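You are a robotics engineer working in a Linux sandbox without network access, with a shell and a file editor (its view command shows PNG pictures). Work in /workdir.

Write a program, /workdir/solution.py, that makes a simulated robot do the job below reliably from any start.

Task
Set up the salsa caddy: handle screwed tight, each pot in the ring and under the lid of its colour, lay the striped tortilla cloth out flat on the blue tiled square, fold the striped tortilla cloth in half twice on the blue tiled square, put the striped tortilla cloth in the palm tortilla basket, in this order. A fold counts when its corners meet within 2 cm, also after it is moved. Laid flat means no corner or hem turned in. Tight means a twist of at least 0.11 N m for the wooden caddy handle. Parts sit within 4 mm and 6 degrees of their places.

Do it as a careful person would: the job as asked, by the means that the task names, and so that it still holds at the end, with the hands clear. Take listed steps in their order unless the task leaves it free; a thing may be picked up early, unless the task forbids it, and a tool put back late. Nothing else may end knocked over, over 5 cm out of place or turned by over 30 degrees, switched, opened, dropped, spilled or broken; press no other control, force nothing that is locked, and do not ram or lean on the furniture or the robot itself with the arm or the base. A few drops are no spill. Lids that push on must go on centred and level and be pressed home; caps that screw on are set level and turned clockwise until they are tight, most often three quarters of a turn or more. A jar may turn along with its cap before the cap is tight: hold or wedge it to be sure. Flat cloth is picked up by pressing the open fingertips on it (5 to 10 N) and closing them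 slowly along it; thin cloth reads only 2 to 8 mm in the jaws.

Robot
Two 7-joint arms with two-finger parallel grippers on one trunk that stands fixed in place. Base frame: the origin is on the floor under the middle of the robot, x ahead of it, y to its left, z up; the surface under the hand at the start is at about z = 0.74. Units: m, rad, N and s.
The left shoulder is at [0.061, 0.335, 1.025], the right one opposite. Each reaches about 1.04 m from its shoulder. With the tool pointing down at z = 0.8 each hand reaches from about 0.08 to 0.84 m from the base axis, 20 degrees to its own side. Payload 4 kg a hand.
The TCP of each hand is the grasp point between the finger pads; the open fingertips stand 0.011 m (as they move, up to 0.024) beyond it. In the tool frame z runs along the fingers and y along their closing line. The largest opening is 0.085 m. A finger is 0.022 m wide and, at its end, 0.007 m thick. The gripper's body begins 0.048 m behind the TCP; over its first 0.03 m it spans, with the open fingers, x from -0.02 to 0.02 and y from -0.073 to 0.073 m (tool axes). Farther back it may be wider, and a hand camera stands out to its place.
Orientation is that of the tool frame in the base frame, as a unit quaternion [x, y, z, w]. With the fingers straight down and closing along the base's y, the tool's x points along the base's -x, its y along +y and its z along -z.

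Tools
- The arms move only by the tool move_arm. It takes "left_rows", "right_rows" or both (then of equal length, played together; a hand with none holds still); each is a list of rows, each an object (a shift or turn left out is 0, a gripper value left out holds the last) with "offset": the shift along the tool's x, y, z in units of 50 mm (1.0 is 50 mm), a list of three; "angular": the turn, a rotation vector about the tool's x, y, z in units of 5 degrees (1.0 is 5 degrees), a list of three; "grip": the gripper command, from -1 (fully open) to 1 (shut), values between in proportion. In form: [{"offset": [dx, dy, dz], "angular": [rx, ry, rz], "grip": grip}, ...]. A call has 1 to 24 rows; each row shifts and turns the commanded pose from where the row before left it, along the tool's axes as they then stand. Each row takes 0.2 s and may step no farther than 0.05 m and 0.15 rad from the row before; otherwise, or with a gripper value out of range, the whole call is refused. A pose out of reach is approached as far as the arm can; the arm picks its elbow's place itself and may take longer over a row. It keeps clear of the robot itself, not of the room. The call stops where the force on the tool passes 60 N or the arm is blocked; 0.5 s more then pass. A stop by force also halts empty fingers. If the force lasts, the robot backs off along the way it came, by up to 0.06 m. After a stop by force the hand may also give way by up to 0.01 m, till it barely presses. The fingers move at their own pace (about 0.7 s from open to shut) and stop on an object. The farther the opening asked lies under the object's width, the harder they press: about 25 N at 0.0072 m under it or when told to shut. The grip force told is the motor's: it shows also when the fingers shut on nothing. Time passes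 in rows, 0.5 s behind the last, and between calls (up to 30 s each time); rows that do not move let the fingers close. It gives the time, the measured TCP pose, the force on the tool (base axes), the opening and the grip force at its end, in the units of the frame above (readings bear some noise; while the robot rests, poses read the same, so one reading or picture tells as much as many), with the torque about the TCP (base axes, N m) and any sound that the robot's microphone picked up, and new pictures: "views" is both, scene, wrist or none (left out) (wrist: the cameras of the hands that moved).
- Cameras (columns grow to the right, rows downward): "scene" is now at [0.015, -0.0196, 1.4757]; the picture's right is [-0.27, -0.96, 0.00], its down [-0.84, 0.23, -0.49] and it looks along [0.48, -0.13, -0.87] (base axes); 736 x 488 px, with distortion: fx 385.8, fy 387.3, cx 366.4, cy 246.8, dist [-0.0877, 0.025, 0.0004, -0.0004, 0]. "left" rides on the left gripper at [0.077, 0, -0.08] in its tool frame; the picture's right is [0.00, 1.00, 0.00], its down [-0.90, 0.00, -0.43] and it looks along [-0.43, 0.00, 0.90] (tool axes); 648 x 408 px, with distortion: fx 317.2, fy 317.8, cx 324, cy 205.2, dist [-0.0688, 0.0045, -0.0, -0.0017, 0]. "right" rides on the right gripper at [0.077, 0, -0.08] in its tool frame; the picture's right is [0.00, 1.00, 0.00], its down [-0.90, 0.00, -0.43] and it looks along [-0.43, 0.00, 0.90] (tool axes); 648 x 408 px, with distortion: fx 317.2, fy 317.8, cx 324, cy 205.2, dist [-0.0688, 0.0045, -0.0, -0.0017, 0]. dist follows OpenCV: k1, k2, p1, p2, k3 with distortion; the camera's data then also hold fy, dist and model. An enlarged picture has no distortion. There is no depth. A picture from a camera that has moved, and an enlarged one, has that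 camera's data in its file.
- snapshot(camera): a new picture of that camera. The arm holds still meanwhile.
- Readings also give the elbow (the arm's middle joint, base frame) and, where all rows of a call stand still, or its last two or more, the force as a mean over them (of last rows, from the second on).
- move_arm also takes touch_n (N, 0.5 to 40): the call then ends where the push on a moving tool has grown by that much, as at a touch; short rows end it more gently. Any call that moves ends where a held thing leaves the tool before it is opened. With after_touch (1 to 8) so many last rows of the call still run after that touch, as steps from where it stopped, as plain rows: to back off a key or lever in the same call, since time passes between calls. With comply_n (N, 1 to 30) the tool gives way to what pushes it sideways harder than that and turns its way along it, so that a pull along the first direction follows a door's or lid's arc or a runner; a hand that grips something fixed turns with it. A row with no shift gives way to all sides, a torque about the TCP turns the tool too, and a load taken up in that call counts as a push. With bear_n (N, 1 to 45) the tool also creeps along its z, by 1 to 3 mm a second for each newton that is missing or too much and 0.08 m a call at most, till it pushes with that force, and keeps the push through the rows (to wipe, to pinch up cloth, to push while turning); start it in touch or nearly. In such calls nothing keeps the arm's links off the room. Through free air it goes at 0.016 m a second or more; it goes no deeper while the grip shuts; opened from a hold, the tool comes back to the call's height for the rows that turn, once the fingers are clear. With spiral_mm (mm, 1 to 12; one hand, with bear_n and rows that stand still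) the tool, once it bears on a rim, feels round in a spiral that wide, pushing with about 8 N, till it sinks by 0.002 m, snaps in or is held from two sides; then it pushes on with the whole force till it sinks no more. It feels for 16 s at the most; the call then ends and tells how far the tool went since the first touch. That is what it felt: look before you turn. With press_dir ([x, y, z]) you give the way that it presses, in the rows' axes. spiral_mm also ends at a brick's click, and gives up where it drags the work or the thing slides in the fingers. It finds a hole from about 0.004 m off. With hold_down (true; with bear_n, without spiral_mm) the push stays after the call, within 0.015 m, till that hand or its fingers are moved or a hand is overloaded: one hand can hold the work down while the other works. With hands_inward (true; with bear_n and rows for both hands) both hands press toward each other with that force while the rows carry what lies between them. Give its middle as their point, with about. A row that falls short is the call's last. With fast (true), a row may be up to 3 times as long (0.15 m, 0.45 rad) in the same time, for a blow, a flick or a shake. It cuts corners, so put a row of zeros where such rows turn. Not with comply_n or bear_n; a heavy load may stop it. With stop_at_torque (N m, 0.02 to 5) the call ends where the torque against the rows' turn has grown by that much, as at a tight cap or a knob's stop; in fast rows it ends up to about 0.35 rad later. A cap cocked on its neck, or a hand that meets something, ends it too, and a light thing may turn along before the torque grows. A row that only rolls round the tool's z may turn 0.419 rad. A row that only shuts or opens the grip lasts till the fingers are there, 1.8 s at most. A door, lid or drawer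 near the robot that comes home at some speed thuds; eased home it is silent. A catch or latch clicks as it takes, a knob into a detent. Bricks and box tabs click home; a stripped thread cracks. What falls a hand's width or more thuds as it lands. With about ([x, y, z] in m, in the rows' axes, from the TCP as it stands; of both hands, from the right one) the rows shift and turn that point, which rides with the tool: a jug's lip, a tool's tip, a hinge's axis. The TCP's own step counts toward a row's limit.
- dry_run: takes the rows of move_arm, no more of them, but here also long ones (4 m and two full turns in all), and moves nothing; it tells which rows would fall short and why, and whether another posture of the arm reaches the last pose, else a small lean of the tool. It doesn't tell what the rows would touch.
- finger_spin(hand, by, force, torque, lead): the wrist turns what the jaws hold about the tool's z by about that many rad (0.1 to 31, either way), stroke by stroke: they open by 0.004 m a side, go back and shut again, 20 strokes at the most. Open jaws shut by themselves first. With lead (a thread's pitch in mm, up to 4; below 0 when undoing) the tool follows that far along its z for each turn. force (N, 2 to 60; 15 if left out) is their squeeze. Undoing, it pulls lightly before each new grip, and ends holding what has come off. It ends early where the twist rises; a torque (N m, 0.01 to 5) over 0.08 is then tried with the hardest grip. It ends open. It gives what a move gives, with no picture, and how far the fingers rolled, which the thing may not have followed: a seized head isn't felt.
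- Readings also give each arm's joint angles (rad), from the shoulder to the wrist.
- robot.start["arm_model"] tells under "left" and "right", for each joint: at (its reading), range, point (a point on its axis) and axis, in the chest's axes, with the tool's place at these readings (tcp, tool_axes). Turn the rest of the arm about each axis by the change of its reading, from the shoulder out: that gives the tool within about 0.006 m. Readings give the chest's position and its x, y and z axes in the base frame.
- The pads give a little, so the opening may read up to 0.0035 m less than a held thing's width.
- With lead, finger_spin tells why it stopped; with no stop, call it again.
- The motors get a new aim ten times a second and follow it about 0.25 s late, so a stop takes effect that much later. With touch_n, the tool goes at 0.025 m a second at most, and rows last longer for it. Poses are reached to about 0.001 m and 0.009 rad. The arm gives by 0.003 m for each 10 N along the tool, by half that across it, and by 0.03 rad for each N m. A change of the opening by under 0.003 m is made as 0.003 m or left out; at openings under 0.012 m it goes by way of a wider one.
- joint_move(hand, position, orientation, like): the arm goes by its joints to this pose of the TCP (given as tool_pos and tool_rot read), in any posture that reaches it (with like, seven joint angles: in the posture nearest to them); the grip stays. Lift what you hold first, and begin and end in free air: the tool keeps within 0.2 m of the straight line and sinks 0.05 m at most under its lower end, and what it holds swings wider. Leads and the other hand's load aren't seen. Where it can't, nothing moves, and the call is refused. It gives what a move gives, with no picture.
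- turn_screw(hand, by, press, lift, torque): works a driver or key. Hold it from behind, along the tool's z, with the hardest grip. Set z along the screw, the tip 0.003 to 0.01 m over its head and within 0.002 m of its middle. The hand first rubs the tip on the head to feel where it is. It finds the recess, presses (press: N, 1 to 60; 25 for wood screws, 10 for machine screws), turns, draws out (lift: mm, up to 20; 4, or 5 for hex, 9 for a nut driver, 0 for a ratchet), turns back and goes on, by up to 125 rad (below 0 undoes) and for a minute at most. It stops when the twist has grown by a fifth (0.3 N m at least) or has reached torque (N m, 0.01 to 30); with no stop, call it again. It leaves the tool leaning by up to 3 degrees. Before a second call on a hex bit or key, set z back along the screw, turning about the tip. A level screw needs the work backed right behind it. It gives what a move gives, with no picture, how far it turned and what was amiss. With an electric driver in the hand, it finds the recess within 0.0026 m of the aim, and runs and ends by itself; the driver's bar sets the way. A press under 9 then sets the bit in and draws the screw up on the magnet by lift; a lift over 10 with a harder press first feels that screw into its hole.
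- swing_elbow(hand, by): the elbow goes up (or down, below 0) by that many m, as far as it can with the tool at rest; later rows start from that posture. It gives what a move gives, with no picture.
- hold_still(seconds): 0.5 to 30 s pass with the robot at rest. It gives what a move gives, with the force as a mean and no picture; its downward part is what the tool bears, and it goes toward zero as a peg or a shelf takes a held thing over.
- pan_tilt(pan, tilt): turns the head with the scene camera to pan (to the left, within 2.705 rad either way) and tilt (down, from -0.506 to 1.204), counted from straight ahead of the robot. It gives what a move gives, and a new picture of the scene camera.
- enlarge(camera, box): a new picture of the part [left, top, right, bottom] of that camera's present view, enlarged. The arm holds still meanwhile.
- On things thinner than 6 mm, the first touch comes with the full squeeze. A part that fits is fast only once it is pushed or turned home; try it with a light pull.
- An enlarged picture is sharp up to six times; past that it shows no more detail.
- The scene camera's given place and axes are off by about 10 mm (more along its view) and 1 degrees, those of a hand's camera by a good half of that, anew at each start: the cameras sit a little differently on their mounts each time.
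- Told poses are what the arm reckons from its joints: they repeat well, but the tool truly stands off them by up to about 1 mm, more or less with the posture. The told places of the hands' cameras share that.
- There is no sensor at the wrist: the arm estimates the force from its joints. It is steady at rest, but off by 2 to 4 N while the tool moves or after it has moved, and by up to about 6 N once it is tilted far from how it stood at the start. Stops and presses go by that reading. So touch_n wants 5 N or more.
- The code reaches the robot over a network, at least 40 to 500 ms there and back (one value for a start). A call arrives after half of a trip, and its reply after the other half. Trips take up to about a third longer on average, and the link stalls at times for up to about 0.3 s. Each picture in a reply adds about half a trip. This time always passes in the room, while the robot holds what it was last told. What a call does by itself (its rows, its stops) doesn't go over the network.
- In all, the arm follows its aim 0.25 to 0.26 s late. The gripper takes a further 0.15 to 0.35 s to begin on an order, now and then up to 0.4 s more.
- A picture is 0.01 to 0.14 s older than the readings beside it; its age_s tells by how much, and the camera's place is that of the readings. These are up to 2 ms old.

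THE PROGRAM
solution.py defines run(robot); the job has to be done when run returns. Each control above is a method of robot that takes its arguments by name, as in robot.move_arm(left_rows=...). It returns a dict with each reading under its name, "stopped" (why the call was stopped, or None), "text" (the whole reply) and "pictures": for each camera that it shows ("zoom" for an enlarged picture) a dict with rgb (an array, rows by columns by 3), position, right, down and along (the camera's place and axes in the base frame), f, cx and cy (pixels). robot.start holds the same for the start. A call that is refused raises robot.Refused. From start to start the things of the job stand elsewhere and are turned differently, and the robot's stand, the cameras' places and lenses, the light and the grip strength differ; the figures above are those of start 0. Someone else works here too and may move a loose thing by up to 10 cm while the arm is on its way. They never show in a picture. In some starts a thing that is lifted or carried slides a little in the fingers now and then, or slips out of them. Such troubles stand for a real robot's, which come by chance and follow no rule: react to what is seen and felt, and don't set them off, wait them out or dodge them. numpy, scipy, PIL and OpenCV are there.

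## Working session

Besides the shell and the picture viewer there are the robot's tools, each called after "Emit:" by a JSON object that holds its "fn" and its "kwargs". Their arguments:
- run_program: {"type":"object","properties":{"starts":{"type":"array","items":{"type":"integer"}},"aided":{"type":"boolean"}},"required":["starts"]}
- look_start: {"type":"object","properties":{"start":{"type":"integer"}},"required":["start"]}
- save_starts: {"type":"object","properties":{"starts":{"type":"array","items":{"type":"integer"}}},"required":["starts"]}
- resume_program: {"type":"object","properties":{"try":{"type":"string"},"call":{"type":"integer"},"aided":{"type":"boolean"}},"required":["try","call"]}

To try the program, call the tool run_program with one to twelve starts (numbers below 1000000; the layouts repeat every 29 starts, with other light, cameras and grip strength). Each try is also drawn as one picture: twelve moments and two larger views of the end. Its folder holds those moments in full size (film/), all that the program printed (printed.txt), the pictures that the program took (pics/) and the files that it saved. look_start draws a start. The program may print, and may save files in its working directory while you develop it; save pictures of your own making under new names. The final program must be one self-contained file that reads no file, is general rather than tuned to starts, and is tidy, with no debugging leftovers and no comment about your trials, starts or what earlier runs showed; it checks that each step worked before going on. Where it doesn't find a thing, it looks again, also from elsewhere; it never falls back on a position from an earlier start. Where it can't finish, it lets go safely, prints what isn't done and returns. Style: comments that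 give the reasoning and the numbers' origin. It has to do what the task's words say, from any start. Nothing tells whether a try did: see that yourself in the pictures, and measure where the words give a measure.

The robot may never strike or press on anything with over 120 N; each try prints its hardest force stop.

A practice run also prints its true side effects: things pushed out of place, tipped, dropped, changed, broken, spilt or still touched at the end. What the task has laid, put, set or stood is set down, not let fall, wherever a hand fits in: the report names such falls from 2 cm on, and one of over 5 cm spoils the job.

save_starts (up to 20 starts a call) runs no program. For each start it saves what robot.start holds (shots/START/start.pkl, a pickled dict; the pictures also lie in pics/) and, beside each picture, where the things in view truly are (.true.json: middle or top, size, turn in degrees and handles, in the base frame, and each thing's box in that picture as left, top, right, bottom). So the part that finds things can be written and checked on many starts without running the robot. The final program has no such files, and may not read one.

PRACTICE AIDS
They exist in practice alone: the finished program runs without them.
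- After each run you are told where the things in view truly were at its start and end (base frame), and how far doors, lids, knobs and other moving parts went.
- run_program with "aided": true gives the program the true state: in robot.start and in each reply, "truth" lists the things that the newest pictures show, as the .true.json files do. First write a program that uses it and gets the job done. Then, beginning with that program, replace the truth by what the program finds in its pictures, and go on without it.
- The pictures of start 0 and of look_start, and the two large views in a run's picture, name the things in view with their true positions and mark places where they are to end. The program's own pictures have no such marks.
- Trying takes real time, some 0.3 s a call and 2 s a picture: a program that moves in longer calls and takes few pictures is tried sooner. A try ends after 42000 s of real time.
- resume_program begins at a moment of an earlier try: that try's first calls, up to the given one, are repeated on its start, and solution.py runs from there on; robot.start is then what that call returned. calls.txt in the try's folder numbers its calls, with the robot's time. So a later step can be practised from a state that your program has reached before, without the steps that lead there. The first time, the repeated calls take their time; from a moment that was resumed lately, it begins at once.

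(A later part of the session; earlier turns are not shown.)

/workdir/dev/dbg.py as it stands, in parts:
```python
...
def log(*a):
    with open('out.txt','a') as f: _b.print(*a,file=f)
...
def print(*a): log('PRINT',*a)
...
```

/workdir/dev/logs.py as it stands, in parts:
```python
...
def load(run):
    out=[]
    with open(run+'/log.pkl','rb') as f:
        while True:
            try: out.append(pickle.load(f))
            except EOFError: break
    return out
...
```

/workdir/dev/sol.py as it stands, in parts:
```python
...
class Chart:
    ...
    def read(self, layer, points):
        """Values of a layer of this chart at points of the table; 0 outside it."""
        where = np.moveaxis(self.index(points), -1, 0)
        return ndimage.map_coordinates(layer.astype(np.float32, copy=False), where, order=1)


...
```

View /workdir/view/a.png

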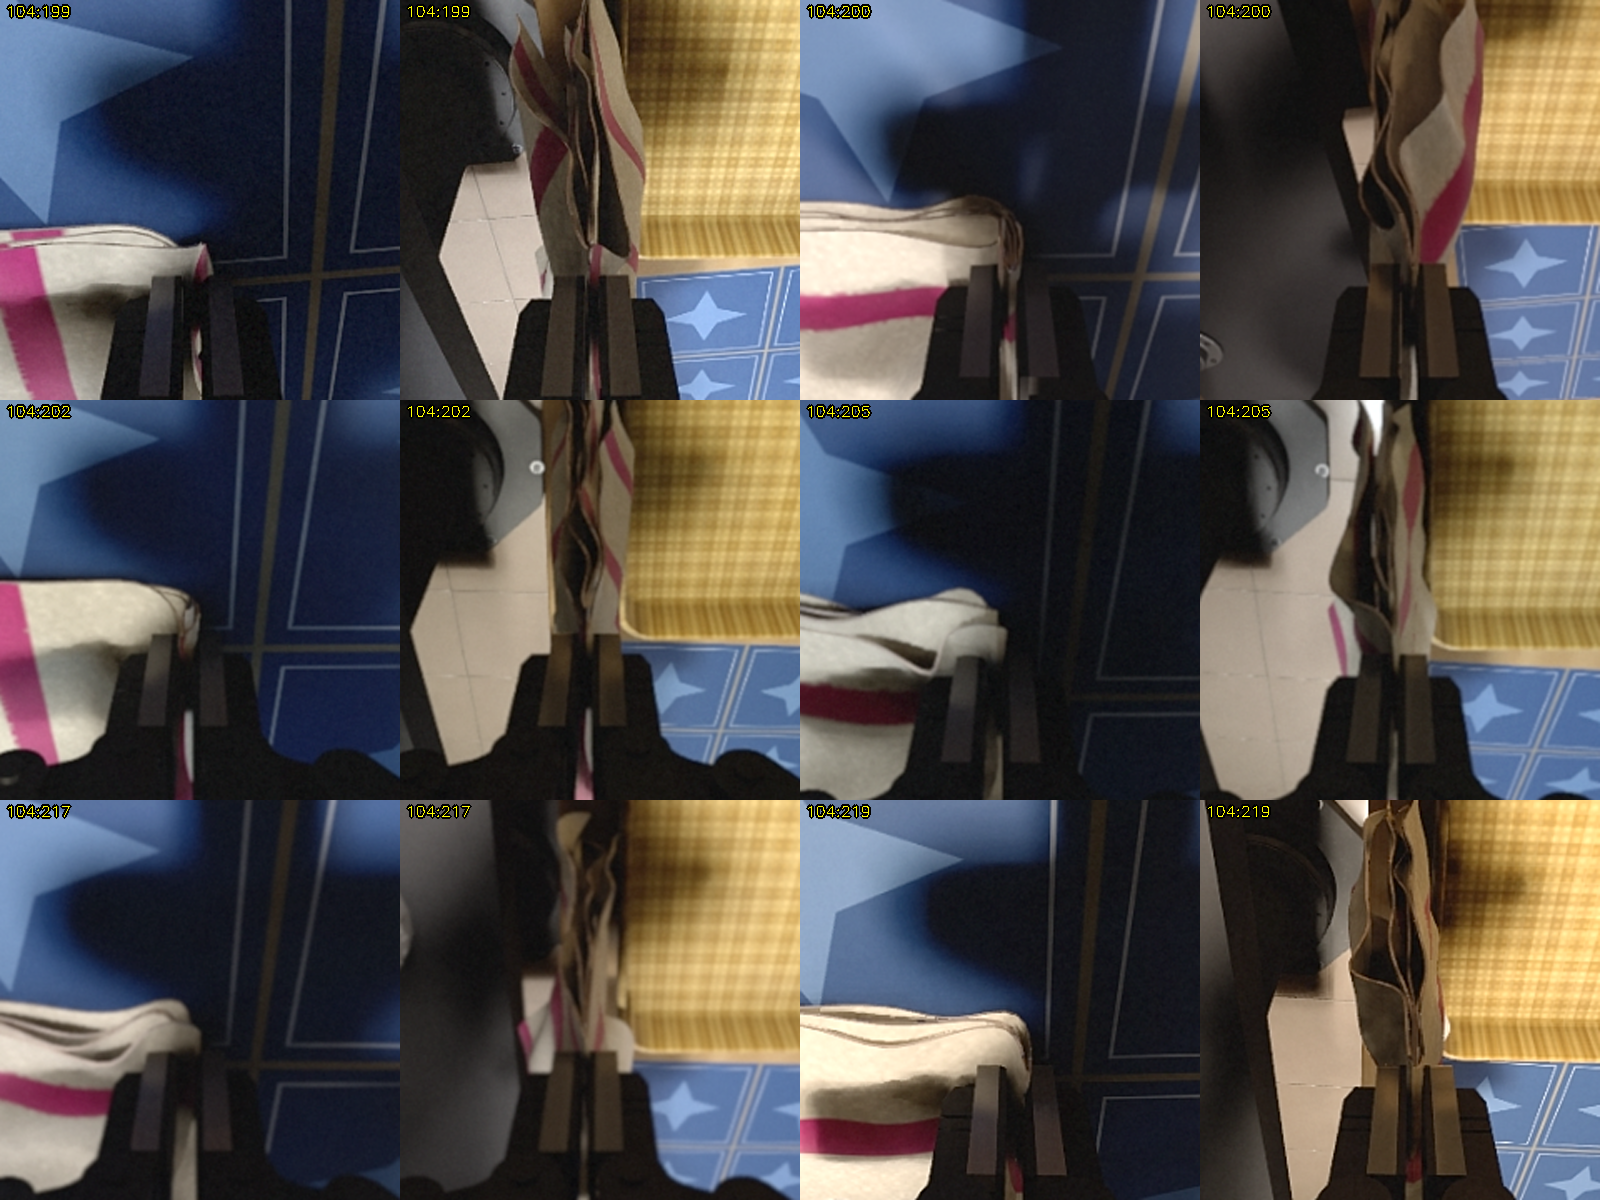

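```bash
cd /workdir/dev; python3 f2.py '019*' '02*' '066*' '07*' '08*' '09*' '10[0-3]*' | sed 's/ o [0-9]* / /; s/hang  //' | cut -c1-170
```

```text
019:17 miss [-14   0] [-1  3] [4.1 3.3] [22.1 20.2] [3.7, 3.0] (-6,1,12) (-8,0,14) (29,-15,1) gap 41 [151 144 153 149 ] [5 4 3 3 ]
019:18 miss [ 1 -9] [-5 -5] [3.2 2.7] [17.8 14.2] [3.2, 2.7] (-29,-4,3) (-41,-4,6) (-18,-18,1) gap 41 [157 149 158 145 ] [6 6 3 3 ]
019:24 miss [-10   6] [2 5] [1.9 2.3] [21.7 21.9] [1.9, 2.3] (-5,-1,13) (28,64,6) (39,61,3) gap 76 [174 168 159 142 ] [ 3 28 14 0 ]
019:37 miss [-9  1] [-2  2] [2.7 2.7] [25.9 26.0] [2.7, 2.7] (-12,-7,19) (-5,1,24) (13,-1,7) gap 28 [146 143 154 148 ] [ 4 10 6 4 ]
019:43 miss [2 6] [10  8] [2.9 2.4] [20.9 34.8] [2.9, 2.4] (-6,4,8) (1,3,10) (3,7,1) gap 11 [151 152 153 152 ] [2 5 5 5 ]
019:45 miss [ 4 -1] [ 0 -5] [2.7 2.7] [19.6 19.6] [2.7, 2.3] (-14,1,8) (-13,0,6) (-10,4,1) gap 15 [152 147 154 148 ] [4 4 2 4 ]
019:46 miss [-6  3] [-2  1] [3.2 2.9] [28.9 29.3] [3.2, 2.9] (-1,-2,1) (-1,-1,2) (9,3,1) gap 11 [153 152 154 152 ] [3 5 6 3 ]
027:47 miss [0 0] [-2  8] [3.2 3.5] [36.0 11.7] [2.8, 3.5] (-5,-5,7) (-5,2,5) (9,2,1) gap 16 [156 145 152 146 ] [4 6 6 3 ]
028:60 miss [4 2] [4 5] [2.9 2.3] [38.6 38.9] [2.3, 2.3] (-5,3,1) (3,4,3) (12,9,1) gap 18 [153 149 157 146 ] [3 7 7 4 ]
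028:65 miss [-7  7] [-7  6] [6.4 4.4] [8.8 3.8] [2.4, 4.0] (0,-2,11) (-2,4,12) (23,11,1) gap 28 [156 150 152 148 ] [2 9 9 4 ]
028:72 miss [3 2] [3 3] [4.1 2.8] [25.3 16.4] [3.6, 2.8] (-1,7,1) (17,15,2) (9,8,1) gap 22 [155 154 156 139 ] [ 0 9 11 3 ]
028:73 miss [-1  3] [5 4] [3.7 2.4] [22.1 29.9] [3.1, 2.4] (-4,7,1) (0,7,4) (12,9,1) gap 16 [155 149 154 146 ] [2 6 7 4 ]
028:85 miss [2 2] [2 9] [3.6 3.2] [19.9 11.9] [3.2, 2.3] (-4,-3,2) (-1,2,4) (12,8,1) gap 19 [157 148 155 146 ] [4 7 9 5 ]
066:100 miss [-4  5] [2 4] [2.7 3.6] [45.4 11.5] [2.7, 3.6] (-1,2,2) (-2,0,4) (11,3,1) gap 13 [153 149 152 147 ] [4 4 7 3 ]
066:110 miss [-1 -5] [-4 -4] [2. 2.3] [26.7 28.5] [2.0, 2.3] (-21,-11,3) (-52,-100,19) (-16,-106,3) gap 114 [149 187 178 140 ] [ 6 10 38 2 ]
066:90 miss [-1 -5] [-3 -3] [3.2 3.2] [16.3 14.4] [2.9, 3.2] (-11,-4,6) (-13,-2,5) (-9,-4,4) gap 13 [151 150 155 148 ] [6 4 5 5 ]
066:91 miss [-5  3] [-5  5] [2.9 2.9] [7.3 24.0] [2.4, 2.9] (-2,-3,2) (-2,0,5) (22,5,1) gap 25 [160 147 156 148 ] [5 3 5 3 ]
066:91 miss [-5  8] [-3  2] [2.9 3.2] [7.2 23.9] [2.9, 2.9] (0,-5,2) (-9,-5,1) (17,3,2) gap 27 [155 156 153 143 ] [ 3 10 5 4 ]
066:93 miss [-7 13] [-5  3] [2.4 2.8] [30.8 31.2] [2.4, 2.8] (1,0,4) (16,13,1) (17,9,1) gap 20 [158 154 148 146 ] [ 4 16 4 3 ]
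066:97 miss [3 4] [7 3] [2.8 3.6] [43.9 14.7] [2.8, 3.2] (-5,3,1) (1,2,14) (13,6,1) gap 18 [154 146 152 145 ] [3 4 4 4 ]
066:99 miss [3 2] [3 4] [3.4 2.7] [20.8 20.5] [3.4, 2.3] (-5,6,2) (-2,5,5) (5,-2,1) gap 12 [153 146 153 144 ] [2 3 5 4 ]
073:130 miss [-10  -6] [-5 -5] [3.1 2.4] [31.0 45.2] [2.7, 2.4] hang [45 50 49 45] (-12,-9,2) (-12,-6,1) (-2,-12,2) gap 15 [147 156 152 143 ] [6 8 6 8 ]
073:132 miss [2 2] [5 5] [3.2 2.7] [23.0 22.8] [3.2, 2.7] hang [24 46 46 52] (11,25,1) (13,22,9) (39,35,3) gap 52 [162 156 152 142 ] [ 5 16 4 9 ]
073:140 miss [  8 -10] [ 6 -3] [2.9 3.2] [33.9 10.1] [2.9, 3.2] hang [49 39 40 43] (-34,-12,1) (-28,-13,1) (-19,-5,1) gap 36 [154 154 154 147 ] [ 7 10 3 12 ]
078:132 miss [2 2] [5 5] [3.2 3.2] [9.0 22.9] [2.7, 2.3] hang [39 39 39 35] (0,6,1) (2,0,11) (6,4,1) gap 11 [151 149 153 147 ] [4 2 3 5 ]
079:174 miss [  7 -28] [9 3] [8.1 2.8] [30.0 30.1] [2.8, 2.8] hang [29 27 55 31] (-4,-4,3) (19,9,10) (-3,-27,1) gap 43 [153 162 155 142 ] [ 4 11 13 1 ]
079:175 miss [7 8] [ 9 17] [4.4 2.3] [26.0 26.0] [3.2, 2.0] hang [32 33 52 40] (-4,8,2) (13,22,3) (18,20,1) gap 26 [158 154 147 144 ] [ 4 15 17 4 ]
079:178 miss [-6 23] [-8 -8] [2.9 4.] [18.6 6.2] [2.9, 4.0] hang [40 57 35 32] (4,72,3) (-16,56,12) (-17,61,1) gap 72 [163 152 153 142 ] [ 8 12 11 3 ]
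079:179 miss [-12   9] [-2  1] [3.2 3.2] [13.2 27.9] [2.0, 2.9] hang [36 29 47 52] (-6,-7,1) (4,4,1) (19,7,1) gap 28 [170 145 152 151 ] [ 2 11 9 0 ]
079:180 miss [  8 -25] [13  5] [9.2 4.4] [23.1 4.5] [2.7, 2.1] hang [26 27 49 21] (-1,-24,4) (22,-9,7) (-3,-16,1) gap 27 [159 148 151 153 ] [5 6 5 8 ]
079:181 miss [-8 14] [-3  2] [2.4 3.2] [23.9 12.3] [2.4, 2.7] hang [40 38 43 41] (-3,0,4) (-2,-1,5) (22,-13,0) gap 28 [153 146 154 143 ] [2 4 6 2 ]
079:183 miss [4 5] [5 5] [1.6 3.2] [39.8 6.7] [1.6, 3.2] hang [  1 -17  33  34] (-71,1,5) (-17,102,1) (-13,103,1) gap 117 [120 243 258 141 ] [ 3 2 100 1 ]
079:184 miss [ 1 -2] [ -8 -12] [3.2 4.4] [11.3 18.8] [2.3, 2.3] hang [39 64 58 31] (10,16,5) (8,14,4) (-18,-10,7) gap 38 [162 164 149 142 ] [ 1 26 7 3 ]
085:130 miss [-10  -6] [-5 -5] [2.4 2.4] [15.3 28.4] [2.4, 2.4] hang [40 41 32 30] (-4,-6,7) (-10,-7,1) (-10,-14,1) gap 17 [157 151 149 144 ] [ 3 9 10 3 ]
087:130 miss [6 2] [9 0] [4.1 4.1] [8.9 8.8] [2.0, 1.7] hang [42 27 37 46] (-28,35,1) (-14,30,1) (-35,5,9) gap 44 [149 179 157 138 ] [ 4 4 20 9 ]
091:130 miss [6 2] [8 1] [4.4 3.1] [6.8 15.0] [2.4, 2.7] hang [40 32 55 57] (-1,6,1) (21,8,1) (13,12,9) gap 23 [154 152 153 142 ] [ 6 11 8 4 ]
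092:130 miss [-4  1] [-3  1] [2.4 2.7] [44.7 21.4] [2.4, 2.7] hang [30 34 39 35] (1,1,3) (0,0,10) (7,-1,1) gap 11 [152 151 153 141 ] [2 4 7 4 ]
093:186 miss [-2  3] [-2 -2] [2.6 2.9] [36.6 9.4] [1.9, 2.9] hang [41 38 46 37] (-8,-6,2) (-6,-2,8) (-1,-7,1) gap 10 [153 152 148 140 ] [3 9 4 3 ]
093:187 miss [-15   4] [-7 -1] [3.2 2.4] [8.5 39.8] [2.4, 2.4] hang [25 26 38 46] (-3,-16,3) (2,0,5) (16,8,1) gap 30 [160 158 149 142 ] [ 2 11 6 2 ]
093:189 miss [-6 -1] [1 0] [3. 3.] [9.7 13.9] [2.2, 3.0] hang [29 31 41 40] (2,5,6) (6,13,10) (2,-5,1) gap 20 [150 162 158 144 ] [ 5 8 11 3 ]
093:191 miss [-4  0] [-1  2] [2.4 2.4] [17.7 35.8] [2.1, 2.4] hang [28 29 40 36] (-3,-13,3) (8,6,1) (12,-1,1) gap 22 [161 156 147 137 ] [ 5 11 4 1 ]
093:193 miss [-4  2] [2 2] [3.1 4.1] [11.1 6.3] [2.9, 3.6] hang [34 32 37 34] (-2,-5,4) (-3,-2,4) (0,-2,1) gap 5 [150 147 151 145 ] [1 3 6 2 ]
093:194 miss [11 -3] [4 0] [8.4 3.6] [28.9 6.1] [2.9, 3.6] hang [48 40 32 31] (-12,-6,13) (-15,-10,9) (-16,-6,1) gap 19 [156 152 149 142 ] [2 8 3 2 ]
093:195 miss [-1  3] [  6 -20] [2.7 5.6] [42.6 6.5] [2.4, 2.0] hang [31 31 40 47] (-6,-6,1) (2,-26,13) (18,12,1) gap 42 [156 163 146 138 ] [ 2 16 11 3 ]
093:196 miss [-11   1] [-5 -1] [2.3 2.3] [27.1 13.8] [2.1, 2.1] hang [26 24 42 45] (-7,-21,2) (1,-14,11) (16,0,1) gap 31 [165 168 150 136 ] [ 3 9 11 6 ]
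093:197 miss [ 3 -4] [0 0] [2.3 2.3] [28.7 36.5] [2.3, 2.3] hang [34 33 44 39] (-5,-3,8) (-2,0,8) (3,-3,1) gap 10 [154 145 148 144 ] [4 4 4 5 ]
095:130 miss [-12   5] [-7 -2] [2.] [18.4] [2.0, 2.7] hang [-2  6 45 42] (10,-5,17) (39,62,6) (41,66,1) gap 79 [197 170 147 139 ] [ 3 50 5 1 ]
096:130 miss [-6  0] [-6  0] [3.1] [14.5] [2.7, 2.7] hang [37 41 50 59] (-1,-11,7) (2,-10,11) (16,1,1) gap 21 [156 148 149 143 ] [3 5 4 7 ]
097:130 miss [-11   6] [-8 -2] [2. 3.1] [12.5 16.9] [2.0, 3.1] hang [-5  5 45 45] (5,3,10) (44,107,7) (48,85,1) gap 115 [116 240 248 142 ] [ 6 1 95 0 ]
098:130 miss [-11   6] [-8 -2] [3.1 2.4] [44.9 44.7] [2.4, 2.4] hang [37 43 48 60] (1,-7,3) (2,0,10) (22,10,1) gap 27 [153 154 150 143 ] [ 2 11 10 4 ]
099:130 miss [-11   6] [-8 -2] [3.1 2.4] [44.9 44.7] [3.7, 3.1] hang [35 40 43 56] (1,-9,5) (2,-7,11) (18,8,1) gap 24 [156 156 148 144 ] [ 3 11 8 2 ]
100:130 miss [-7 -1] [-5  1] [2. 2.4] [45.0 44.8] [2.0, 2.4] hang [-1  9 43 44] (18,-10,20) (47,88,7) (55,97,1) gap 114 [103 196 229 148 ] [ 4 1 58 7 ]
102:130 miss [-7 -1] [-5  1] [3.1 3.1] [7.0 8.2] [3.1, 3.1] hang [33 39 48 50] (3,-5,7) (10,5,10) (15,5,1) gap 16 [161 149 147 144 ] [4 7 5 8 ]
103:130 miss [-2  0] [-1 -1] [2.4 5.1] [45.1 8.6] [2.4, 2.0] hang [36 38 45 40] (-1,-8,3) (4,-3,9) (7,-2,1) gap 10 [152 148 147 144 ] [4 5 3 3 ]
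```

```bash
cd /workdir/dev; cat src/20_motion.py | sed -n 60,194p
```

```text
        self.poses, self.speed, self.opening, self.rows = poses, speed, opening, rows


class Rig:
    """The robot's controls, in terms of poses in the base frame."""

    def __init__(self, robot):
        self.robot, self.state = robot, robot.start
        self.mounts = {camera: np.zeros(6) for camera in ("scene",) + HANDS}
        self.head = robot.start["pictures"].get("scene")

    def call(self, control, **arguments):
        try:
            reply = getattr(self.robot, control)(**arguments)
        except self.robot.Refused as refusal:
            raise Trouble(f"{control} was refused: {refusal}") from None
        if "left_tool_pos" in reply:
            self.state = reply
        return reply

    def pos(self, hand):
        return np.array(self.state[f"{hand}_tool_pos"])

    def rot(self, hand):
        return Rotation.from_quat(self.state[f"{hand}_tool_rot"]).as_matrix()

    def opening(self, hand):
        return self.state[f"{hand}_opening"]

    def force(self, hand):
        return np.array(self.state.get(f"{hand}_mean force", self.state[f"{hand}_ft_force"]))

    def shifted(self, hand, shift):
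        return self.pos(hand) + shift, self.rot(hand)

    def raised(self, hand, height):
        """The present pose, moved up to `height` over the table if it is lower."""
        return self.shifted(hand, UP * max(0.0, TABLE + height - self.pos(hand)[2]))

    def rows(self, legs):
        """The rows of move_arm for these legs. Position, yaw and lean change evenly, and the yaw
        goes the way round that stays within the last joint's range."""
        hands = [hand for hand in HANDS if any(hand in leg.poses for leg in legs)]
        rows, now = {hand: [] for hand in hands}, {}
        for hand in hands:
            pos, (yaw, lean) = self.pos(hand), yaw_and_lean(self.rot(hand))
            by_joint = np.pi + heading(pos - SHOULDER[hand]) - SIDE[hand] * self.state[f"{hand}_joint angles"][6]
            now[hand] = np.concatenate([pos, [by_joint + wrap(yaw - by_joint)], lean])
        for leg in legs:
            goal, count = dict(now), leg.rows
            for hand, pose in leg.poses.items():
                if pose is None:
                    continue
                yaw, lean = yaw_and_lean(pose[1])
                middle = np.pi + heading(pose[0] - SHOULDER[hand])
                yaw = now[hand][3] + wrap(yaw - now[hand][3])
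                if abs(yaw - middle) > np.pi and abs(yaw - now[hand][3]) > 0.3:
                    yaw = middle + wrap(yaw - middle)
                goal[hand] = np.concatenate([pose[0], [yaw], lean])
                change = goal[hand] - now[hand]
                # The wrist keeps to the speed too: a quick lean swings the elbow, and the tool strays.
                way = max(np.linalg.norm(change[:3]), WRIST_BACK * np.linalg.norm(change[4:]))
                count = max(count, way / (leg.speed * ROW_TIME), np.linalg.norm(change[3:]) / 0.13)     # 0.15 rad is allowed
            count = int(np.ceil(count))
            for hand in hands:
                steps = np.linspace(now[hand], goal[hand], count + 1)
                for number, (a, b) in enumerate(zip(steps, steps[1:]), 1):
                    rot = pointing_down(a[3], a[4:])
                    row = {"offset": (rot.T @ (b[:3] - a[:3]) / 0.05).tolist(),
                           "angular": (rotvec_of(rot.T @ pointing_down(b[3], b[4:])) / np.radians(5)).tolist()}
                    if leg.opening is not None and hand in leg.poses:
                        first, last = np.broadcast_to(leg.opening, 2)
                        width = first + (last - first) * number / count
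                        row["grip"] = float(np.clip(1 - 2 * width / OPEN, -1, 1))
                    rows[hand].append(row)
            now = goal
        return rows

    def move(self, *legs, **options):
        """Run the legs. Returns whether a stop that was asked for (touch_n, stop_at_torque)
        ended them; any other stop, or a pose out of reach, raises Trouble."""
        rows = self.rows(legs)
        for first in range(0, len(next(iter(rows.values()))), 24):
            reply = self.call("move_arm", **{f"{hand}_rows": part[first:first + 24] for hand, part in rows.items()},
                              **options)
            if reply["stopped"] and "asked" in reply["stopped"]:
                return True
            if reply["stopped"]:
                raise (Slipped if "left the tool" in reply["stopped"] else Trouble)(reply["stopped"])
            if "out of reach" in reply["text"]:
                raise FellShort("a pose was out of reach")
        return False

    def go(self, hand, pose=None, speed=0.22, opening=None, rows=1, **options):
        return self.move(Leg({hand: pose}, speed, opening, rows), **options)

    def home(self, hand):
        """High up beside the work, the elbow straight up, the last joint in mid-range."""
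        if self.pos(hand)[2] < TABLE + 0.22:
            self.go(hand, reaching(hand, above(self.pos(hand), 0.24), *yaw_and_lean(self.rot(hand))))
        self.call("joint_move", hand=hand, position=[0.46, 0.40 * SIDE[hand], TABLE + 0.31],
                  orientation=Rotation.from_matrix(pointing_down(np.pi)).as_quat().tolist(),
                  like=[-0.17, 0.27, 0.0, 1.55, 0.0, 1.3, 0.17])

    def unwind(self, hand):
        """Work close to the shoulder winds the first joints up toward their ends; undo that."""
        angles = self.state[f"{hand}_joint angles"]
        if abs(angles[0]) > 1.5 or abs(angles[2]) > 0.7:
            self.home(hand)

    def snap(self, camera):
        return View(self.call("snapshot", camera=camera)["pictures"][camera], camera, self.mounts[camera])

    def look_from(self, hand, xy, height, yaw=np.pi, lean=(0, 0, 0)):
        """The view of a hand's camera from this place, or from as near to it as the arm gets."""
        with contextlib.suppress(FellShort):
            self.go(hand, looking(hand, above(xy, height), yaw, lean), opening=OPEN)
        return self.snap(hand)

    def turn_head(self, xy):
        """Aim the scene camera, which stands 0.74 m over the table, at a point on it."""
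        tilt = min(np.arctan2(0.74, np.hypot(*xy[:2])), 1.2)
        self.head = self.call("pan_tilt", pan=heading(xy), tilt=float(tilt))["pictures"]["scene"]
        return View(self.head, "scene", self.mounts["scene"])

    def zoom(self, xy, radius):
        """The scene camera's enlarged view of the table within `radius` of xy."""
        ring = above(xy[:2] + radius * toward(np.arange(8) * np.pi / 4).T, 0.02)
        pixels = View(self.head, "scene", self.mounts["scene"]).project(ring)
        size = np.array(self.head["rgb"].shape[1::-1])
        low, high = np.clip(pixels.min(axis=0), 0, size - 60), np.clip(pixels.max(axis=0), 60, size)
        box = [int(value) for value in (*low, *high)]
        return View(self.call("enlarge", camera="scene", box=box)["pictures"]["zoom"], "scene", self.mounts["scene"])
```

```bash
cd /workdir/dev; grep -n "NOTE act put_away" -B22 ../runs/104_start205/out.txt | cut -c1-330 | sed 's/ q7=[^ ]* e=\[[^]]*\]//g; s/Mz=[^ ]* //g' | head -40; echo; grep -n "NOTE look 9 None" -B16 ../runs/066_start100/out.txt | sed 's/ q7=[^ ]* e=\[[^]]*\]//g; s/Mz=[^ ]* //g' | cut -c1-300
```

```text
575-  #459 enlarge scene
576-NOTE basket 0.2021 [0.4811 0.3659] 0.0698
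577-NOTE pair [0.6218 0.0485 0.0027 0.1034 0.004  0.    ] (0, 0) 0.014
578-  #460 move_arm t=1020.4 real=2955  l[24] p=[0.624, 0.1067, 0.7787] F=[1.9, 1.4, 2.6] o=0.0401 g=0.0 r[24] p=[0.6243, -0.0087, 0.7778] F=[-0.4, 1.3, -2.1] o=0.0394 g=0.0  
579-  #461 move_arm t=1021.1 real=2957  l[1] p=[0.6243, 0.1066, 0.7686] F=[1.2, 0.6, 2.0] o=0.0401 g=0.0 r[1] p=[0.6242, -0.0087, 0.7673] F=[-0.6, 1.4, -0.8] o=0.0401 g=0.1  
580-  #462 move_arm t=1022.7 real=2964 {'bear_n': 8} l[4] p=[0.6247, 0.1059, 0.7675] F=[2.4, 2.5, 6.7] o=0.0405 g=0.7 r[4] p=[0.6253, -0.0073, 0.7659] F=[-1.7, -1.0, 8.7] o=0.0408 g=2.4  
581-  #463 move_arm t=1024.1 real=2976 {'bear_n': 8} l[4] p=[0.6247, 0.1059, 0.7674] F=[2.3, 2.6, 7.9] o=0.0405 g=1.3 r[4] p=[0.6252, -0.0074, 0.7659] F=[-1.4, -0.7, 7.7] o=0.0405 g=1.5  
582-  #464 move_arm t=1032.4 real=3062 {'bear_n': 8} l[14] p=[0.6051, 0.1043, 0.769] F=[2.2, 1.5, 7.6] o=0.0037 g=2.9 r[14] p=[0.6064, -0.0074, 0.7674] F=[-0.3, 0.8, 8.0] o=0.0041 g=2.9  
583-NOTE pinch [0.0037, 0.0041] [2.9, 2.9]
584-  #465 snapshot left
585-PEEK [[-95, 95, 3], [-71, 98, 17], [-88, 96, 1], [-94, 90, 1]]
586-  #466 move_arm t=1038.2 real=3109  l[24] p=[0.4836, 0.262, 0.9602] F=[2.1, 0.6, 1.6] o=0.002 g=21.8 r[24] p=[0.4866, 0.1467, 0.9551] F=[-0.5, 1.0, -0.8] o=0.0041 g=2.6  
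587-  #467 move_arm t=1040.3 real=3123  l[8] p=[0.3622, 0.4161, 0.9615] F=[1.7, 1.0, 2.0] o=0.002 g=22.3 r[8] p=[0.3691, 0.3011, 0.9559] F=[-0.5, 2.3, -2.2] o=0.0041 g=2.4  
588-  #468 move_arm t=1041.5 real=3128  l[3] p=[0.3626, 0.4157, 0.9616] F=[1.9, 1.0, 2.3] o=0.002 g=22.1 r[3] p=[0.3687, 0.3011, 0.9564] F=[-1.1, 1.7, -2.7] o=0.0037 g=2.6  
589-NOTE lifted [0.002, 0.0037]
590-  #469 snapshot left
591-PEEK [[-213, 392, 43], [-229, 415, 87], [-202, 392, 47], [-210, 390, 43]]
592-  #470 move_arm t=1045.7 real=3156  l[17] p=[0.5449, 0.4221, 0.7776] F=[1.0, -0.2, 2.1] o=0.002 g=22.2 r[17] p=[0.552, 0.3114, 0.7748] F=[-1.1, 1.3, -1.9] o=0.0041 g=2.3  
593-  #471 move_arm t=1047.5 real=3167  l[4] p=[0.5445, 0.4221, 0.7781] F=[1.3, -0.3, 1.8] o=0.0221 g=0.1 r[4] p=[0.5519, 0.3115, 0.7747] F=[-1.1, 1.2, -2.1] o=0.0221 g=0.2  
594-  #472 move_arm t=1049.0 real=3172  l[1] p=[0.5429, 0.4223, 0.7888] F=[2.0, 0.8, 1.9] o=0.0221 g=0.2 r[1] p=[0.5504, 0.31, 0.7888] F=[-1.4, 1.4, -2.0] o=0.0221 g=0.0  
595-  #473 move_arm t=1051.1 real=3174  l[7] p=[0.5436, 0.4244, 0.924] F=[2.0, 1.7, 2.4] o=0.0401 g=0.1 r[7] p=[0.5462, 0.3126, 0.921] F=[-1.4, 0.9, -2.8] o=0.0401 g=0.2  
596-  #474 move_arm t=1053.1 real=3176  l[3] p=[0.538, 0.4998, 0.963] F=[1.2, 0.6, 1.5] o=0.0401 g=0.0 r[3] p=[0.5524, 0.2366, 0.9614] F=[-1.1, 1.3, -1.8] o=0.0401 g=0.1  
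597:NOTE act put_away

480-  #389 move_arm t=961.6 real=1832  l[23] p=[0.4875, -0.0046, 0.7665] F=[-0.1, 0.8, 4.0] o=0.0399 g=0.4 r[23] p=[0.4892, -0.1221, 0.7671] F=[0.4, -0.2, 0.3] o=0.0399 g=0.1  
481-  #390 move_arm t=963.1 real=1836 {'bear_n': 8} l[4] p=[0.4879, -0.005, 0.7661] F=[-0.9, 1.7, 9.0] o=0.0403 g=1.9 r[4] p=[0.4899, -0.1216, 0.7657] F=[-0.4, -1.3, 7.6] o=0.0399 g=1.9  
482-  #391 move_arm t=966.2 real=1851 {'bear_n': 8} l[12] p=[0.4732, -0.006, 0.7681] F=[1.8, -0.3, 9.4] o=0.0048 g=10.1 r[12] p=[0.4749, -0.1222, 0.7672] F=[2.5, 0.6, 7.3] o=0.0023 g=45.1  
483-NOTE pinch [0.0048, 0.0023] [10.1, 45.1]
484-  #392 move_arm t=971.7 real=1876  l[24] p=[0.3465, 0.1511, 0.9601] F=[-1.5, -0.5, 1.7] o=0.0044 g=8.9 r[24] p=[0.3465, 0.0334, 0.9586] F=[-1.0, 1.5, -0.8] o=0.0023 g=44.7  
485-  #393 move_arm t=974.3 real=1887  l[9] p=[0.2092, 0.3267, 0.9609] F=[0.2, -0.6, 0.8] o=0.0044 g=8.7 r[9] p=[0.206, 0.21, 0.9602] F=[-0.2, 0.6, -1.1] o=0.0023 g=44.5  
486-  #394 move_arm t=975.6 real=1891  l[3] p=[0.2095, 0.3265, 0.9608] F=[0.3, -0.5, 0.8] o=0.0044 g=8.7 r[3] p=[0.2063, 0.2092, 0.9603] F=[-0.4, 0.7, -1.1] o=0.0023 g=45.0  
487-NOTE lifted [0.0044, 0.0023]
488-  #395 move_arm t=979.7 real=1913  l[17] p=[0.3948, 0.3192, 0.7777] F=[0.5, 0.4, 1.1] o=0.0044 g=9.3 r[17] p=[0.3907, 0.2044, 0.777] F=[-2.9, 1.6, 1.1] o=0.0023 g=44.9  
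489-  #396 move_arm t=981.8 real=1921  l[4] p=[0.3949, 0.3192, 0.7775] F=[0.9, -0.4, 1.0] o=0.0225 g=0.0 r[4] p=[0.3906, 0.2043, 0.7767] F=[-2.9, 1.6, 1.4] o=0.0225 g=0.1  
490-  #397 move_arm t=982.7 real=1924  l[1] p=[0.3937, 0.3194, 0.7882] F=[0.3, 0.0, 0.9] o=0.0225 g=0.0 r[1] p=[0.3885, 0.2059, 0.7886] F=[-1.3, 0.9, -0.1] o=0.0225 g=0.1  
491-  #398 move_arm t=984.8 real=1927  l[7] p=[0.394, 0.3207, 0.9239] F=[-0.4, 0.1, 0.5] o=0.0403 g=0.0 r[7] p=[0.3902, 0.2038, 0.924] F=[0.5, -0.4, -1.4] o=0.0403 g=0.0  
492-  #399 move_arm t=986.4 real=1928  l[3] p=[0.3966, 0.393, 0.9634] F=[-1.0, 1.1, 0.1] o=0.0403 g=0.1 r[3] p=[0.3874, 0.1324, 0.9638] F=[-0.4, 1.1, -1.1] o=0.0403 g=0.1  
493-  #400 move_arm t=989.8 real=1931  l[13] p=[0.4601, 0.3381, 1.0492] F=[0.3, -0.2, -1.2] o=0.0403 g=0.0 r[13] p=[0.4601, -0.4204, 1.0514] F=[0.4, 1.0, -0.3] o=0.0403 g=0.0  
494-  #401 joint_move t=992.9 real=1934 {'hand': 'right'} r[0] p=[0.4598, -0.3996, 1.05] F=[-1.3, 1.2, -0.2] o=0.0403 g=0.0  
495-  #402 enlarge scene
496:NOTE look 9 None 0.26 [[-147, 409, 6], [-151, 407, 6], [-153, 405, 7], [-153, 404, 9]]
```

```bash
cd /workdir/dev; cat > sp.py <<'E'
"""span and shear between pinch and hang for carry_doubled steps"""
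import sys,glob,re,pickle,numpy as np
from scipy.spatial.transform import Rotation as R
gap=lambda c:np.linalg.norm(c[:,None,:2]-c[:,:2],axis=2).max()
kind=sys.argv[1]
def tip(r,h):
    M=R.from_quat(r[h+'_tool_rot']).as_matrix(); return np.array(r[h+'_tool_pos'])+0.02*M[:,2],M
for g in sys.argv[2:]:
  for run in sorted(glob.glob('/workdir/runs/'+g)):
    try: L=open(run+'/out.txt').read().split('\n')
    except: continue
    D={}
    try:
      with open(run+'/log.pkl','rb') as f:
        while 1:
            n,name,r=pickle.load(f); D[n]=r
    except Exception: pass
    prev=None;b=None;last=None;l2=None
    for l in L:
        m=re.match(r'  #(\d+) move_arm',l)
        if m: l2,last=last,int(m.group(1))
        if l.startswith('NOTE pinch'): a=last;a0=l2
        if l.startswith('NOTE lifted'): b=last
        if l.startswith('NOTE look'):
            m=re.search(r'([\d.]+) (\[\[.*\]\])',l)
            if not m: continue
            c=np.array(eval(m.group(2))); o=float(m.group(1))
            if prev is not None and b:
                k='3' if prev[:,1].mean()<200 and c[:,1].mean()>220 and gap(prev)<45 and c[:,0].mean()<40 else '2' if .47<po<.54 and o<.33 and np.sort(np.linalg.norm(prev[:,None]-prev,axis=2).ravel())[7]<30 else '0'
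                if k==kind:
                    (p0,_),(q0,_)=tip(D[a0],'left'),tip(D[a0],'right')
                    (p,Mp),(q,Mq)=tip(D[a],'left'),tip(D[a],'right'); (P,MP),(Q,MQ)=tip(D[b],'left'),tip(D[b],'right')
                    lean=lambda M,u:np.degrees(np.arcsin(M[:,2]@(u/np.linalg.norm(u))))
                    print(run[14:].replace('_start',':'),'%3d ->%3d'%(gap(prev),gap(c)),'span %.0f %+.1f %+.1f'%(1e3*np.linalg.norm(p0-q0),1e3*(np.linalg.norm(p-q)-np.linalg.norm(p0-q0)),1e3*(np.linalg.norm(P-Q)-np.linalg.norm(p0-q0))),'dz %+.1f %+.1f'%(1e3*(p-q)[2],1e3*(P-Q)[2]),'lean %+.0f %+.0f -> %+.0f %+.0f'%(lean(Mp,p-q),lean(Mq,p-q),lean(MP,P-Q),lean(MQ,P-Q)),'t %.1f'%(D[a]['clock']-D[a0]['clock']),'dx %.1f %.1f'%(1e3*np.linalg.norm((p-p0)[:2]),1e3*np.linalg.norm((q-q0)[:2])),*['%.1f/%.0f'%(1e3*D[i][h+'_opening'],D[i][h+'_finger_force']) for i in (a,b) for h in ('left','right')])
            prev=c;po=o;b=None
E
python3 sp.py 3 '0[1-9]*' '1*'
```

```text
019:17  39 -> 26 span 111 -0.5 +0.7 dz +1.4 -2.1 lean -18 +19 -> -16 +21 t 3.2 dx 13.4 14.2 3.7/31 4.1/8 3.3/31 3.7/7
019:37  25 -> 27 span 109 -1.3 +0.4 dz +1.2 -1.4 lean -12 +11 -> -11 +12 t 3.0 dx 14.8 14.9 2.7/4 2.7/26 2.4/2 2.7/26
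019:43   9 ->  7 span 113 -0.4 -1.0 dz +0.7 +5.7 lean -12 +11 -> -14 +8 t 3.1 dx 15.9 15.0 3.2/35 2.4/35 3.2/35 2.4/34
019:45  14 ->  6 span 107 -1.3 +0.7 dz +1.0 +5.9 lean -12 +11 -> -14 +8 t 3.3 dx 14.2 13.9 3.0/20 3.0/20 3.0/20 2.7/19
019:46  11 ->  9 span 116 +0.3 -3.8 dz +1.3 +2.2 lean -18 +19 -> -18 +19 t 3.1 dx 15.4 14.5 4.9/8 2.3/29 4.9/6 2.3/28
027:47  15 ->  7 span 111 -3.8 -1.6 dz +3.4 -0.6 lean -19 +4 -> -17 +6 t 3.2 dx 14.5 16.4 3.2/36 2.4/36 3.2/36 2.4/36
028:60  18 ->  8 span 105 -0.5 +2.5 dz -0.2 +1.9 lean -12 +12 -> -12 +10 t 3.4 dx 13.4 14.9 3.6/27 2.9/24 3.6/26 2.3/38
028:65  29 -> 23 span 105 -1.7 +2.3 dz +2.6 +1.6 lean -16 +10 -> -15 +11 t 3.4 dx 13.6 16.5 3.6/4 3.2/20 2.0/31 3.2/19
028:72  21 -> 20 span 101 -1.4 -0.2 dz +1.7 +2.3 lean -16 +10 -> -16 +10 t 3.3 dx 15.3 16.4 3.2/26 2.8/25 2.8/26 2.8/26
028:73  16 ->  3 span 110 -2.8 +0.4 dz +0.9 -1.1 lean -12 +11 -> -11 +12 t 3.4 dx 14.5 18.4 3.7/30 2.7/30 3.7/30 2.4/30
028:85  19 ->  5 span 108 -0.6 +1.0 dz +0.8 +2.6 lean -12 +11 -> -7 +16 t 3.6 dx 14.9 17.1 3.6/20 3.2/20 3.6/20 2.9/20
066:100  13 ->  7 span 109 -0.7 +0.5 dz +0.9 +0.5 lean -12 +11 -> -11 +12 t 3.1 dx 14.4 14.8 4.8/10 2.3/45 4.4/9 2.3/45
066:90  13 ->  8 span 111 -1.7 -0.7 dz +0.9 -0.3 lean -12 +11 -> -11 +12 t 3.2 dx 15.3 17.9 3.6/28 2.5/41 3.2/29 2.5/41
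066:91  27 -> 74 span 106 -2.8 +3.1 dz +2.3 +3.7 lean -16 +10 -> -16 +9 t 3.2 dx 17.4 18.1 3.6/3 4.3/6 1.9/24 4.0/5
066:97  18 ->  5 span 104 +1.3 +3.9 dz +0.7 +1.2 lean -12 +11 -> -12 +10 t 3.9 dx 15.0 16.5 3.6/44 2.4/44 3.2/44 2.4/44
066:99  12 ->  5 span 104 +1.4 -1.5 dz +0.6 +2.5 lean -15 +11 -> -15 +10 t 3.4 dx 14.3 16.3 4.6/21 3.0/21 4.2/21 2.7/21
078:132   7 ->  7 span 108 -2.5 +2.3 dz +0.6 +1.5 lean -12 +11 -> -12 +10 t 3.3 dx 15.4 16.7 3.6/20 3.6/14 3.2/20 3.6/14
079:181  28 ->  4 span 106 -2.6 -0.6 dz +0.6 +0.7 lean -15 +12 -> -15 +11 t 3.4 dx 13.9 16.0 2.4/17 2.4/38 2.4/17 2.4/37
085:130  17 -> 73 span 104 +0.8 +3.1 dz -0.2 +2.7 lean -15 +12 -> -15 +10 t 3.2 dx 16.5 13.4 2.0/25 2.4/45 2.0/25 2.4/45
091:130  22 -> 39 span 97 -1.0 +1.0 dz +1.0 +3.2 lean -15 +14 -> -16 +13 t 4.3 dx 20.7 20.2 8.2/39 8.5/23 6.5/32 8.2/22
092:130   7 ->  9 span 92 +1.9 +5.3 dz -0.3 +4.6 lean -15 +15 -> -17 +12 t 4.2 dx 21.1 18.2 2.7/44 8.2/21 2.7/44 2.4/45
093:186  10 -> 28 span 93 +0.4 +2.0 dz +1.0 +0.4 lean -15 +14 -> -17 +14 t 4.3 dx 21.1 20.5 3.2/8 4.5/10 3.2/7 3.8/10
093:193   5 ->  9 span 100 +0.3 +2.9 dz +0.0 +3.3 lean -14 +26 -> -25 +18 t 3.9 dx 21.2 20.0 4.1/9 3.6/7 3.6/6 1.9/43
093:194  18 -> 44 span 96 -0.2 +2.9 dz -0.1 +0.9 lean -20 +23 -> -20 +22 t 4.1 dx 17.9 21.6 2.9/19 1.9/16 2.9/18 1.9/15
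093:197   8 -> 23 span 96 -1.2 +3.2 dz +1.1 +1.7 lean -15 +14 -> -15 +14 t 4.3 dx 17.6 21.5 4.8/6 2.9/19 2.9/37 2.9/19
103:130  10 -> 72 span 105 -1.1 +2.6 dz +1.0 -1.5 lean -15 +11 -> -14 +12 t 3.6 dx 16.1 17.6 2.4/13 3.1/20 2.0/12 3.1/20
104:199  10 -> 23 span 103 -0.9 +1.7 dz +1.4 +3.7 lean -16 +11 -> -16 +9 t 9.1 dx 16.4 20.1 4.0/8 4.4/6 3.2/6 3.2/3
104:200  10 -> 32 span 108 -1.2 +0.7 dz -1.9 -2.6 lean -11 +27 -> -18 +22 t 9.0 dx 14.9 17.6 3.5/41 3.2/10 3.2/40 3.2/8
104:202   7 -> 50 span 105 -1.8 -1.1 dz +1.7 +4.5 lean -16 +11 -> -17 +9 t 4.4 dx 16.3 17.5 3.7/27 2.8/27 3.2/27 2.8/27
104:205  11 -> 48 span 104 -1.8 +1.6 dz +1.8 +5.4 lean -15 +11 -> -17 +8 t 8.3 dx 19.7 18.7 3.7/3 4.1/3 2.0/22 3.7/3
104:217   9 -> 43 span 105 -2.1 -1.0 dz +1.9 +1.3 lean -15 +10 -> -15 +11 t 8.6 dx 16.1 18.7 5.3/4 4.0/5 2.0/25 3.5/5
104:219   7 -> 62 span 106 -0.4 -0.6 dz +2.4 +1.1 lean -16 +10 -> -14 +11 t 8.3 dx 15.2 17.6 8.0/17 2.7/31 1.7/31 2.3/31
104:219  15 -> 24 span 102 -1.8 +2.7 dz +1.3 +4.4 lean -15 +11 -> -17 +9 t 8.5 dx 17.5 14.5 3.6/5 6.3/7 3.6/4 2.7/31
```

```bash
cd /workdir/dev; for r in 094 095 096 097; do echo == $r; grep -h "NOTE jaws\|NOTE pinch\|NOTE lifted" ../runs/${r}_start*/out.txt | tr '\n' ';' | sed 's/NOTE //g'; echo; done; ls -t ../runs | awk -F_ '{print $1}' | uniq | head -40 | tr '\n' ' '; cat f1.py | head -30; cat x1.py | head -40
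```

```text
== 094
pinch [0.002] [30.7];pinch [0.0028, 0.002] [30.7, 30.5];lifted [0.0028, 0.002];pinch [0.002, 0.002] [31.2, 30.7];lifted [0.002, 0.002];pinch [0.0059, 0.0025] [30.4, 4.6];lifted [0.002, 0.002];pinch [0.002, 0.002] [30.8, 30.6];lifted [0.002, 0.002];pinch [0.0064] [16.5];pinch [0.0029, 0.0029] [25.4, 25.9];lifted [0.0023, 0.0029];pinch [0.0036, 0.004] [6.4, 6.6];lifted [0.0032, 0.002];pinch [0.0085, 0.002] [20.1, 13.9];lifted [0.0064, 0.002];pinch [0.002, 0.0029] [8.5, 7.4];lifted [0.002, 0.0029];pinch [0.0023, 0.002] [10.4, 11.7];lifted [0.002, 0.002];pinch [0.0105] [25.0];pinch [0.0099] [24.5];pinch [0.0105] [17.3];pinch [0.0109] [17.8];pinch [0.0105] [24.3];pinch [0.0068] [20.2];pinch [0.0025] [22.4];pinch [0.0025, 0.0017] [16.8, 7.0];lifted [0.0025, 0.0017];pinch [0.0031, 0.0017] [32.4, 34.8];pinch [0.0084] [40.9];pinch [0.0084] [28.9];pinch [0.008] [36.3];pinch [0.0025] [6.9];pinch [0.0104] [18.3];pinch [0.0104] [27.7];pinch [0.0096] [23.6];pinch [0.0036] [22.3];pinch [0.0032, 0.0021] [4.1, 8.5];lifted [0.0027, 0.0021];pinch [0.0032] [5.5];pinch [0.0092, 0.002] [37.7, 16.6];lifted [0.008, 0.002];pinch [0.002, 0.002] [27.0, 15.4];lifted [0.002, 0.002];pinch [0.002, 0.002] [19.7, 22.8];lifted [0.002, 0.002];pinch [0.0024, 0.002] [3.9, 37.5];pinch [0.0028] [14.8];pinch [0.0025, 0.0053] [21.2, 27.5];lifted [0.0019, 0.0028];pinch [0.0031, 0.0031] [39.8, 39.2];lifted [0.0028, 0.0031];pinch [0.0025, 0.0019] [34.9, 27.1];lifted [0.0025, 0.0019];pinch [0.0019, 0.0019] [15.8, 20.0];lifted [0.0019, 0.0019];pinch [0.0019, 0.0019] [12.8, 29.7];pinch [0.0032] [39.8];pinch [0.0024, 0.0024] [39.8, 7.7];lifted [0.002, 0.0024];pinch [0.002, 0.002] [39.8, 39.3];lifted [0.002, 0.002];pinch [0.002, 0.0024] [39.6, 19.8];lifted [0.002, 0.0024];pinch [0.002, 0.002] [24.1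, 30.3];lifted [0.0016, 0.002];pinch [0.0024, 0.002] [11.5, 39.8];lifted [0.002, 0.002];pinch [0.002, 0.0076] [28.0, 23.5];pinch [0.0021] [26.0];pinch [0.006, 0.0023] [11.3, 14.1];lifted [0.0032, 0.0023];pinch [0.008, 0.0021] [6.5, 16.8];lifted [0.0021, 0.0021];pinch [0.0021, 0.0021] [25.8, 25.8];lifted [0.0021, 0.0021];pinch [0.0021, 0.0021] [10.8, 13.4];lifted [0.0021, 0.0021];pinch [0.0021, 0.0021] [14.2, 16.0];lifted [0.0021, 0.0021];pinch [0.0065] [19.0];pinch [0.0021, 0.0031] [39.7, 40.1];lifted [0.0021, 0.0029];pinch [0.0021, 0.0036] [32.0, 29.7];lifted [0.0021, 0.0036];
== 095
pinch [0.0017, 0.0017] [44.4, 44.7];lifted [0.0017, 0.0017];pinch [0.0027] [14.7];pinch [0.002] [18.4];lifted [0.002, 0.0027];
== 096
pinch [0.0017, 0.0017] [45.3, 44.9];lifted [0.0017, 0.0017];pinch [0.0027] [14.8];pinch [0.0031] [14.5];lifted [0.0027, 0.0027];
== 097
pinch [0.0017, 0.0017] [44.4, 44.7];lifted [0.0017, 0.0017];pinch [0.002, 0.0031] [12.5, 16.9];lifted [0.002, 0.0031];
104 103 102 101 100 099 098 097 096 095 094 093 092 091 090 089 088 087 086 085 084 083 082 081 080 079 078 077 076 075 074 073 072 071 070 069 068 067 066 065 """fold 1: offset of the near half's corners from the far half's, along the strip (to the hands' left) and across (toward the fold)"""
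import sys,glob,re,numpy as np
for r in sys.argv[1:]:
  A=[]
  for run in sorted(glob.glob('/workdir/runs/'+r)):
    last=None
    try: F=open(run+'/out.txt')
    except Exception: continue
    for l in F:
        if l.startswith('NOTE look'):
            m=re.search(r'([\d.]+) (\[\[.*\]\])',l)
            if not m: continue
            o,c=float(m.group(1)),np.array(eval(m.group(2)),float)
            if last is not None and last[0]>.93 and .44<o<.56:
                k=c[[np.argmax(last[1][:,:2]@d) for d in ((1,1),(-1,1),(-1,-1),(1,-1))]]
                if np.linalg.norm(k[0]-k[1])<60:
                    u=(k[0]+k[1]-k[2]-k[3])[:2]; u/=np.linalg.norm(u); v=np.array([u[1],-u[0]])
                    e=[(k[1]-k[0])[:2]@u,(k[2]-k[3])[:2]@u,(k[1]-k[0])[:2]@v,(k[2]-k[3])[:2]@v]; A.append(e)
                    q=last[1][[np.argmax(last[1][:,:2]@d) for d in ((1,1),(-1,1),(-1,-1),(1,-1))]][:,:2]; N=np.linalg.norm
                    print('sides',np.round(N(q-np.roll(q,-1,0),axis=1)),'diag %.0f %.0f shear %3.0f'%(N(q[0]-q[2]),N(q[1]-q[3]),(N(q[1]-q[3])-N(q[0]-q[2]))/1.414),run[14:].replace('_start',':'),'dir %3.0f along %3.0f %3.0f across %3.0f %3.0f'%(np.degrees(np.arctan2(u[1],u[0])),*e))
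            last=o,c
PEEK=True; REAL=2100; ROUNDS=16
import os; VARIANT=(1,3,1,0)[os.urandom(1)[0]%4]
def peek2(rig):
    peek(rig); rig.zoom(rig.pos('left')[:2]+(0,-.04),.2)
def _fs(self, sheet, wider, least):
    rig=self.rig; v=VARIANT
    rise,hover=(0.03,0.06)[v%2],v//2
    note('act','V%d'%v)
    left, right = sheet.corners[[0, 1]].mean(axis=0), sheet.corners[[2, 3]].mean(axis=0)
    start = station(left + 0.036 * unit(right - left), right + 0.016 * unit(left - right))
    route = stations(self.spot, start[3] - 0.001, FOLD_OVER_EDGE)
    pair = Pair(self.rig, self.blocks, [start, route[0], altered(route[-1], height=0.05)])
    pair.come_down(PINCH+wider)
    poses=pair.stand(start)[1]
    if not pinch(rig,{'right':poses['right']},8):
        pair.smooth_out(start,PINCH+.01); return False
    peek2(rig)
    inward=np.append(unit(left-right),0)*(start[3]-np.sqrt(start[3]**2-rise**2))*.5
    rig.go('right',rig.shifted('right',rise*UP+inward),0.04)
    peek2(rig)
    if hover:
        low=pair.stand(altered(start,height=0.002))[1]['left']
        with contextlib.suppress(Slipped):
            rig.move(Leg({'left':low},0.03),Leg({'left':None},opening=(PINCH+wider,0),rows=6),Leg({'left':None},rows=3))
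    else: pinch(rig,{'left':poses['left']},5)
    peek2(rig)
    pair.glide([altered(start,height=rise+.005)],.06)
    pair.lift(route[0][4], route[0])
    peek(rig)
    pair.glide(route[1:], 0.1)
    check_hold(self.rig, HANDS)
    pair.let_go(0.022)
    return True
ClothJob.fold_second=_fs
def _stop(*a): raise Enough()
ClothJob.put_away=_stop
```

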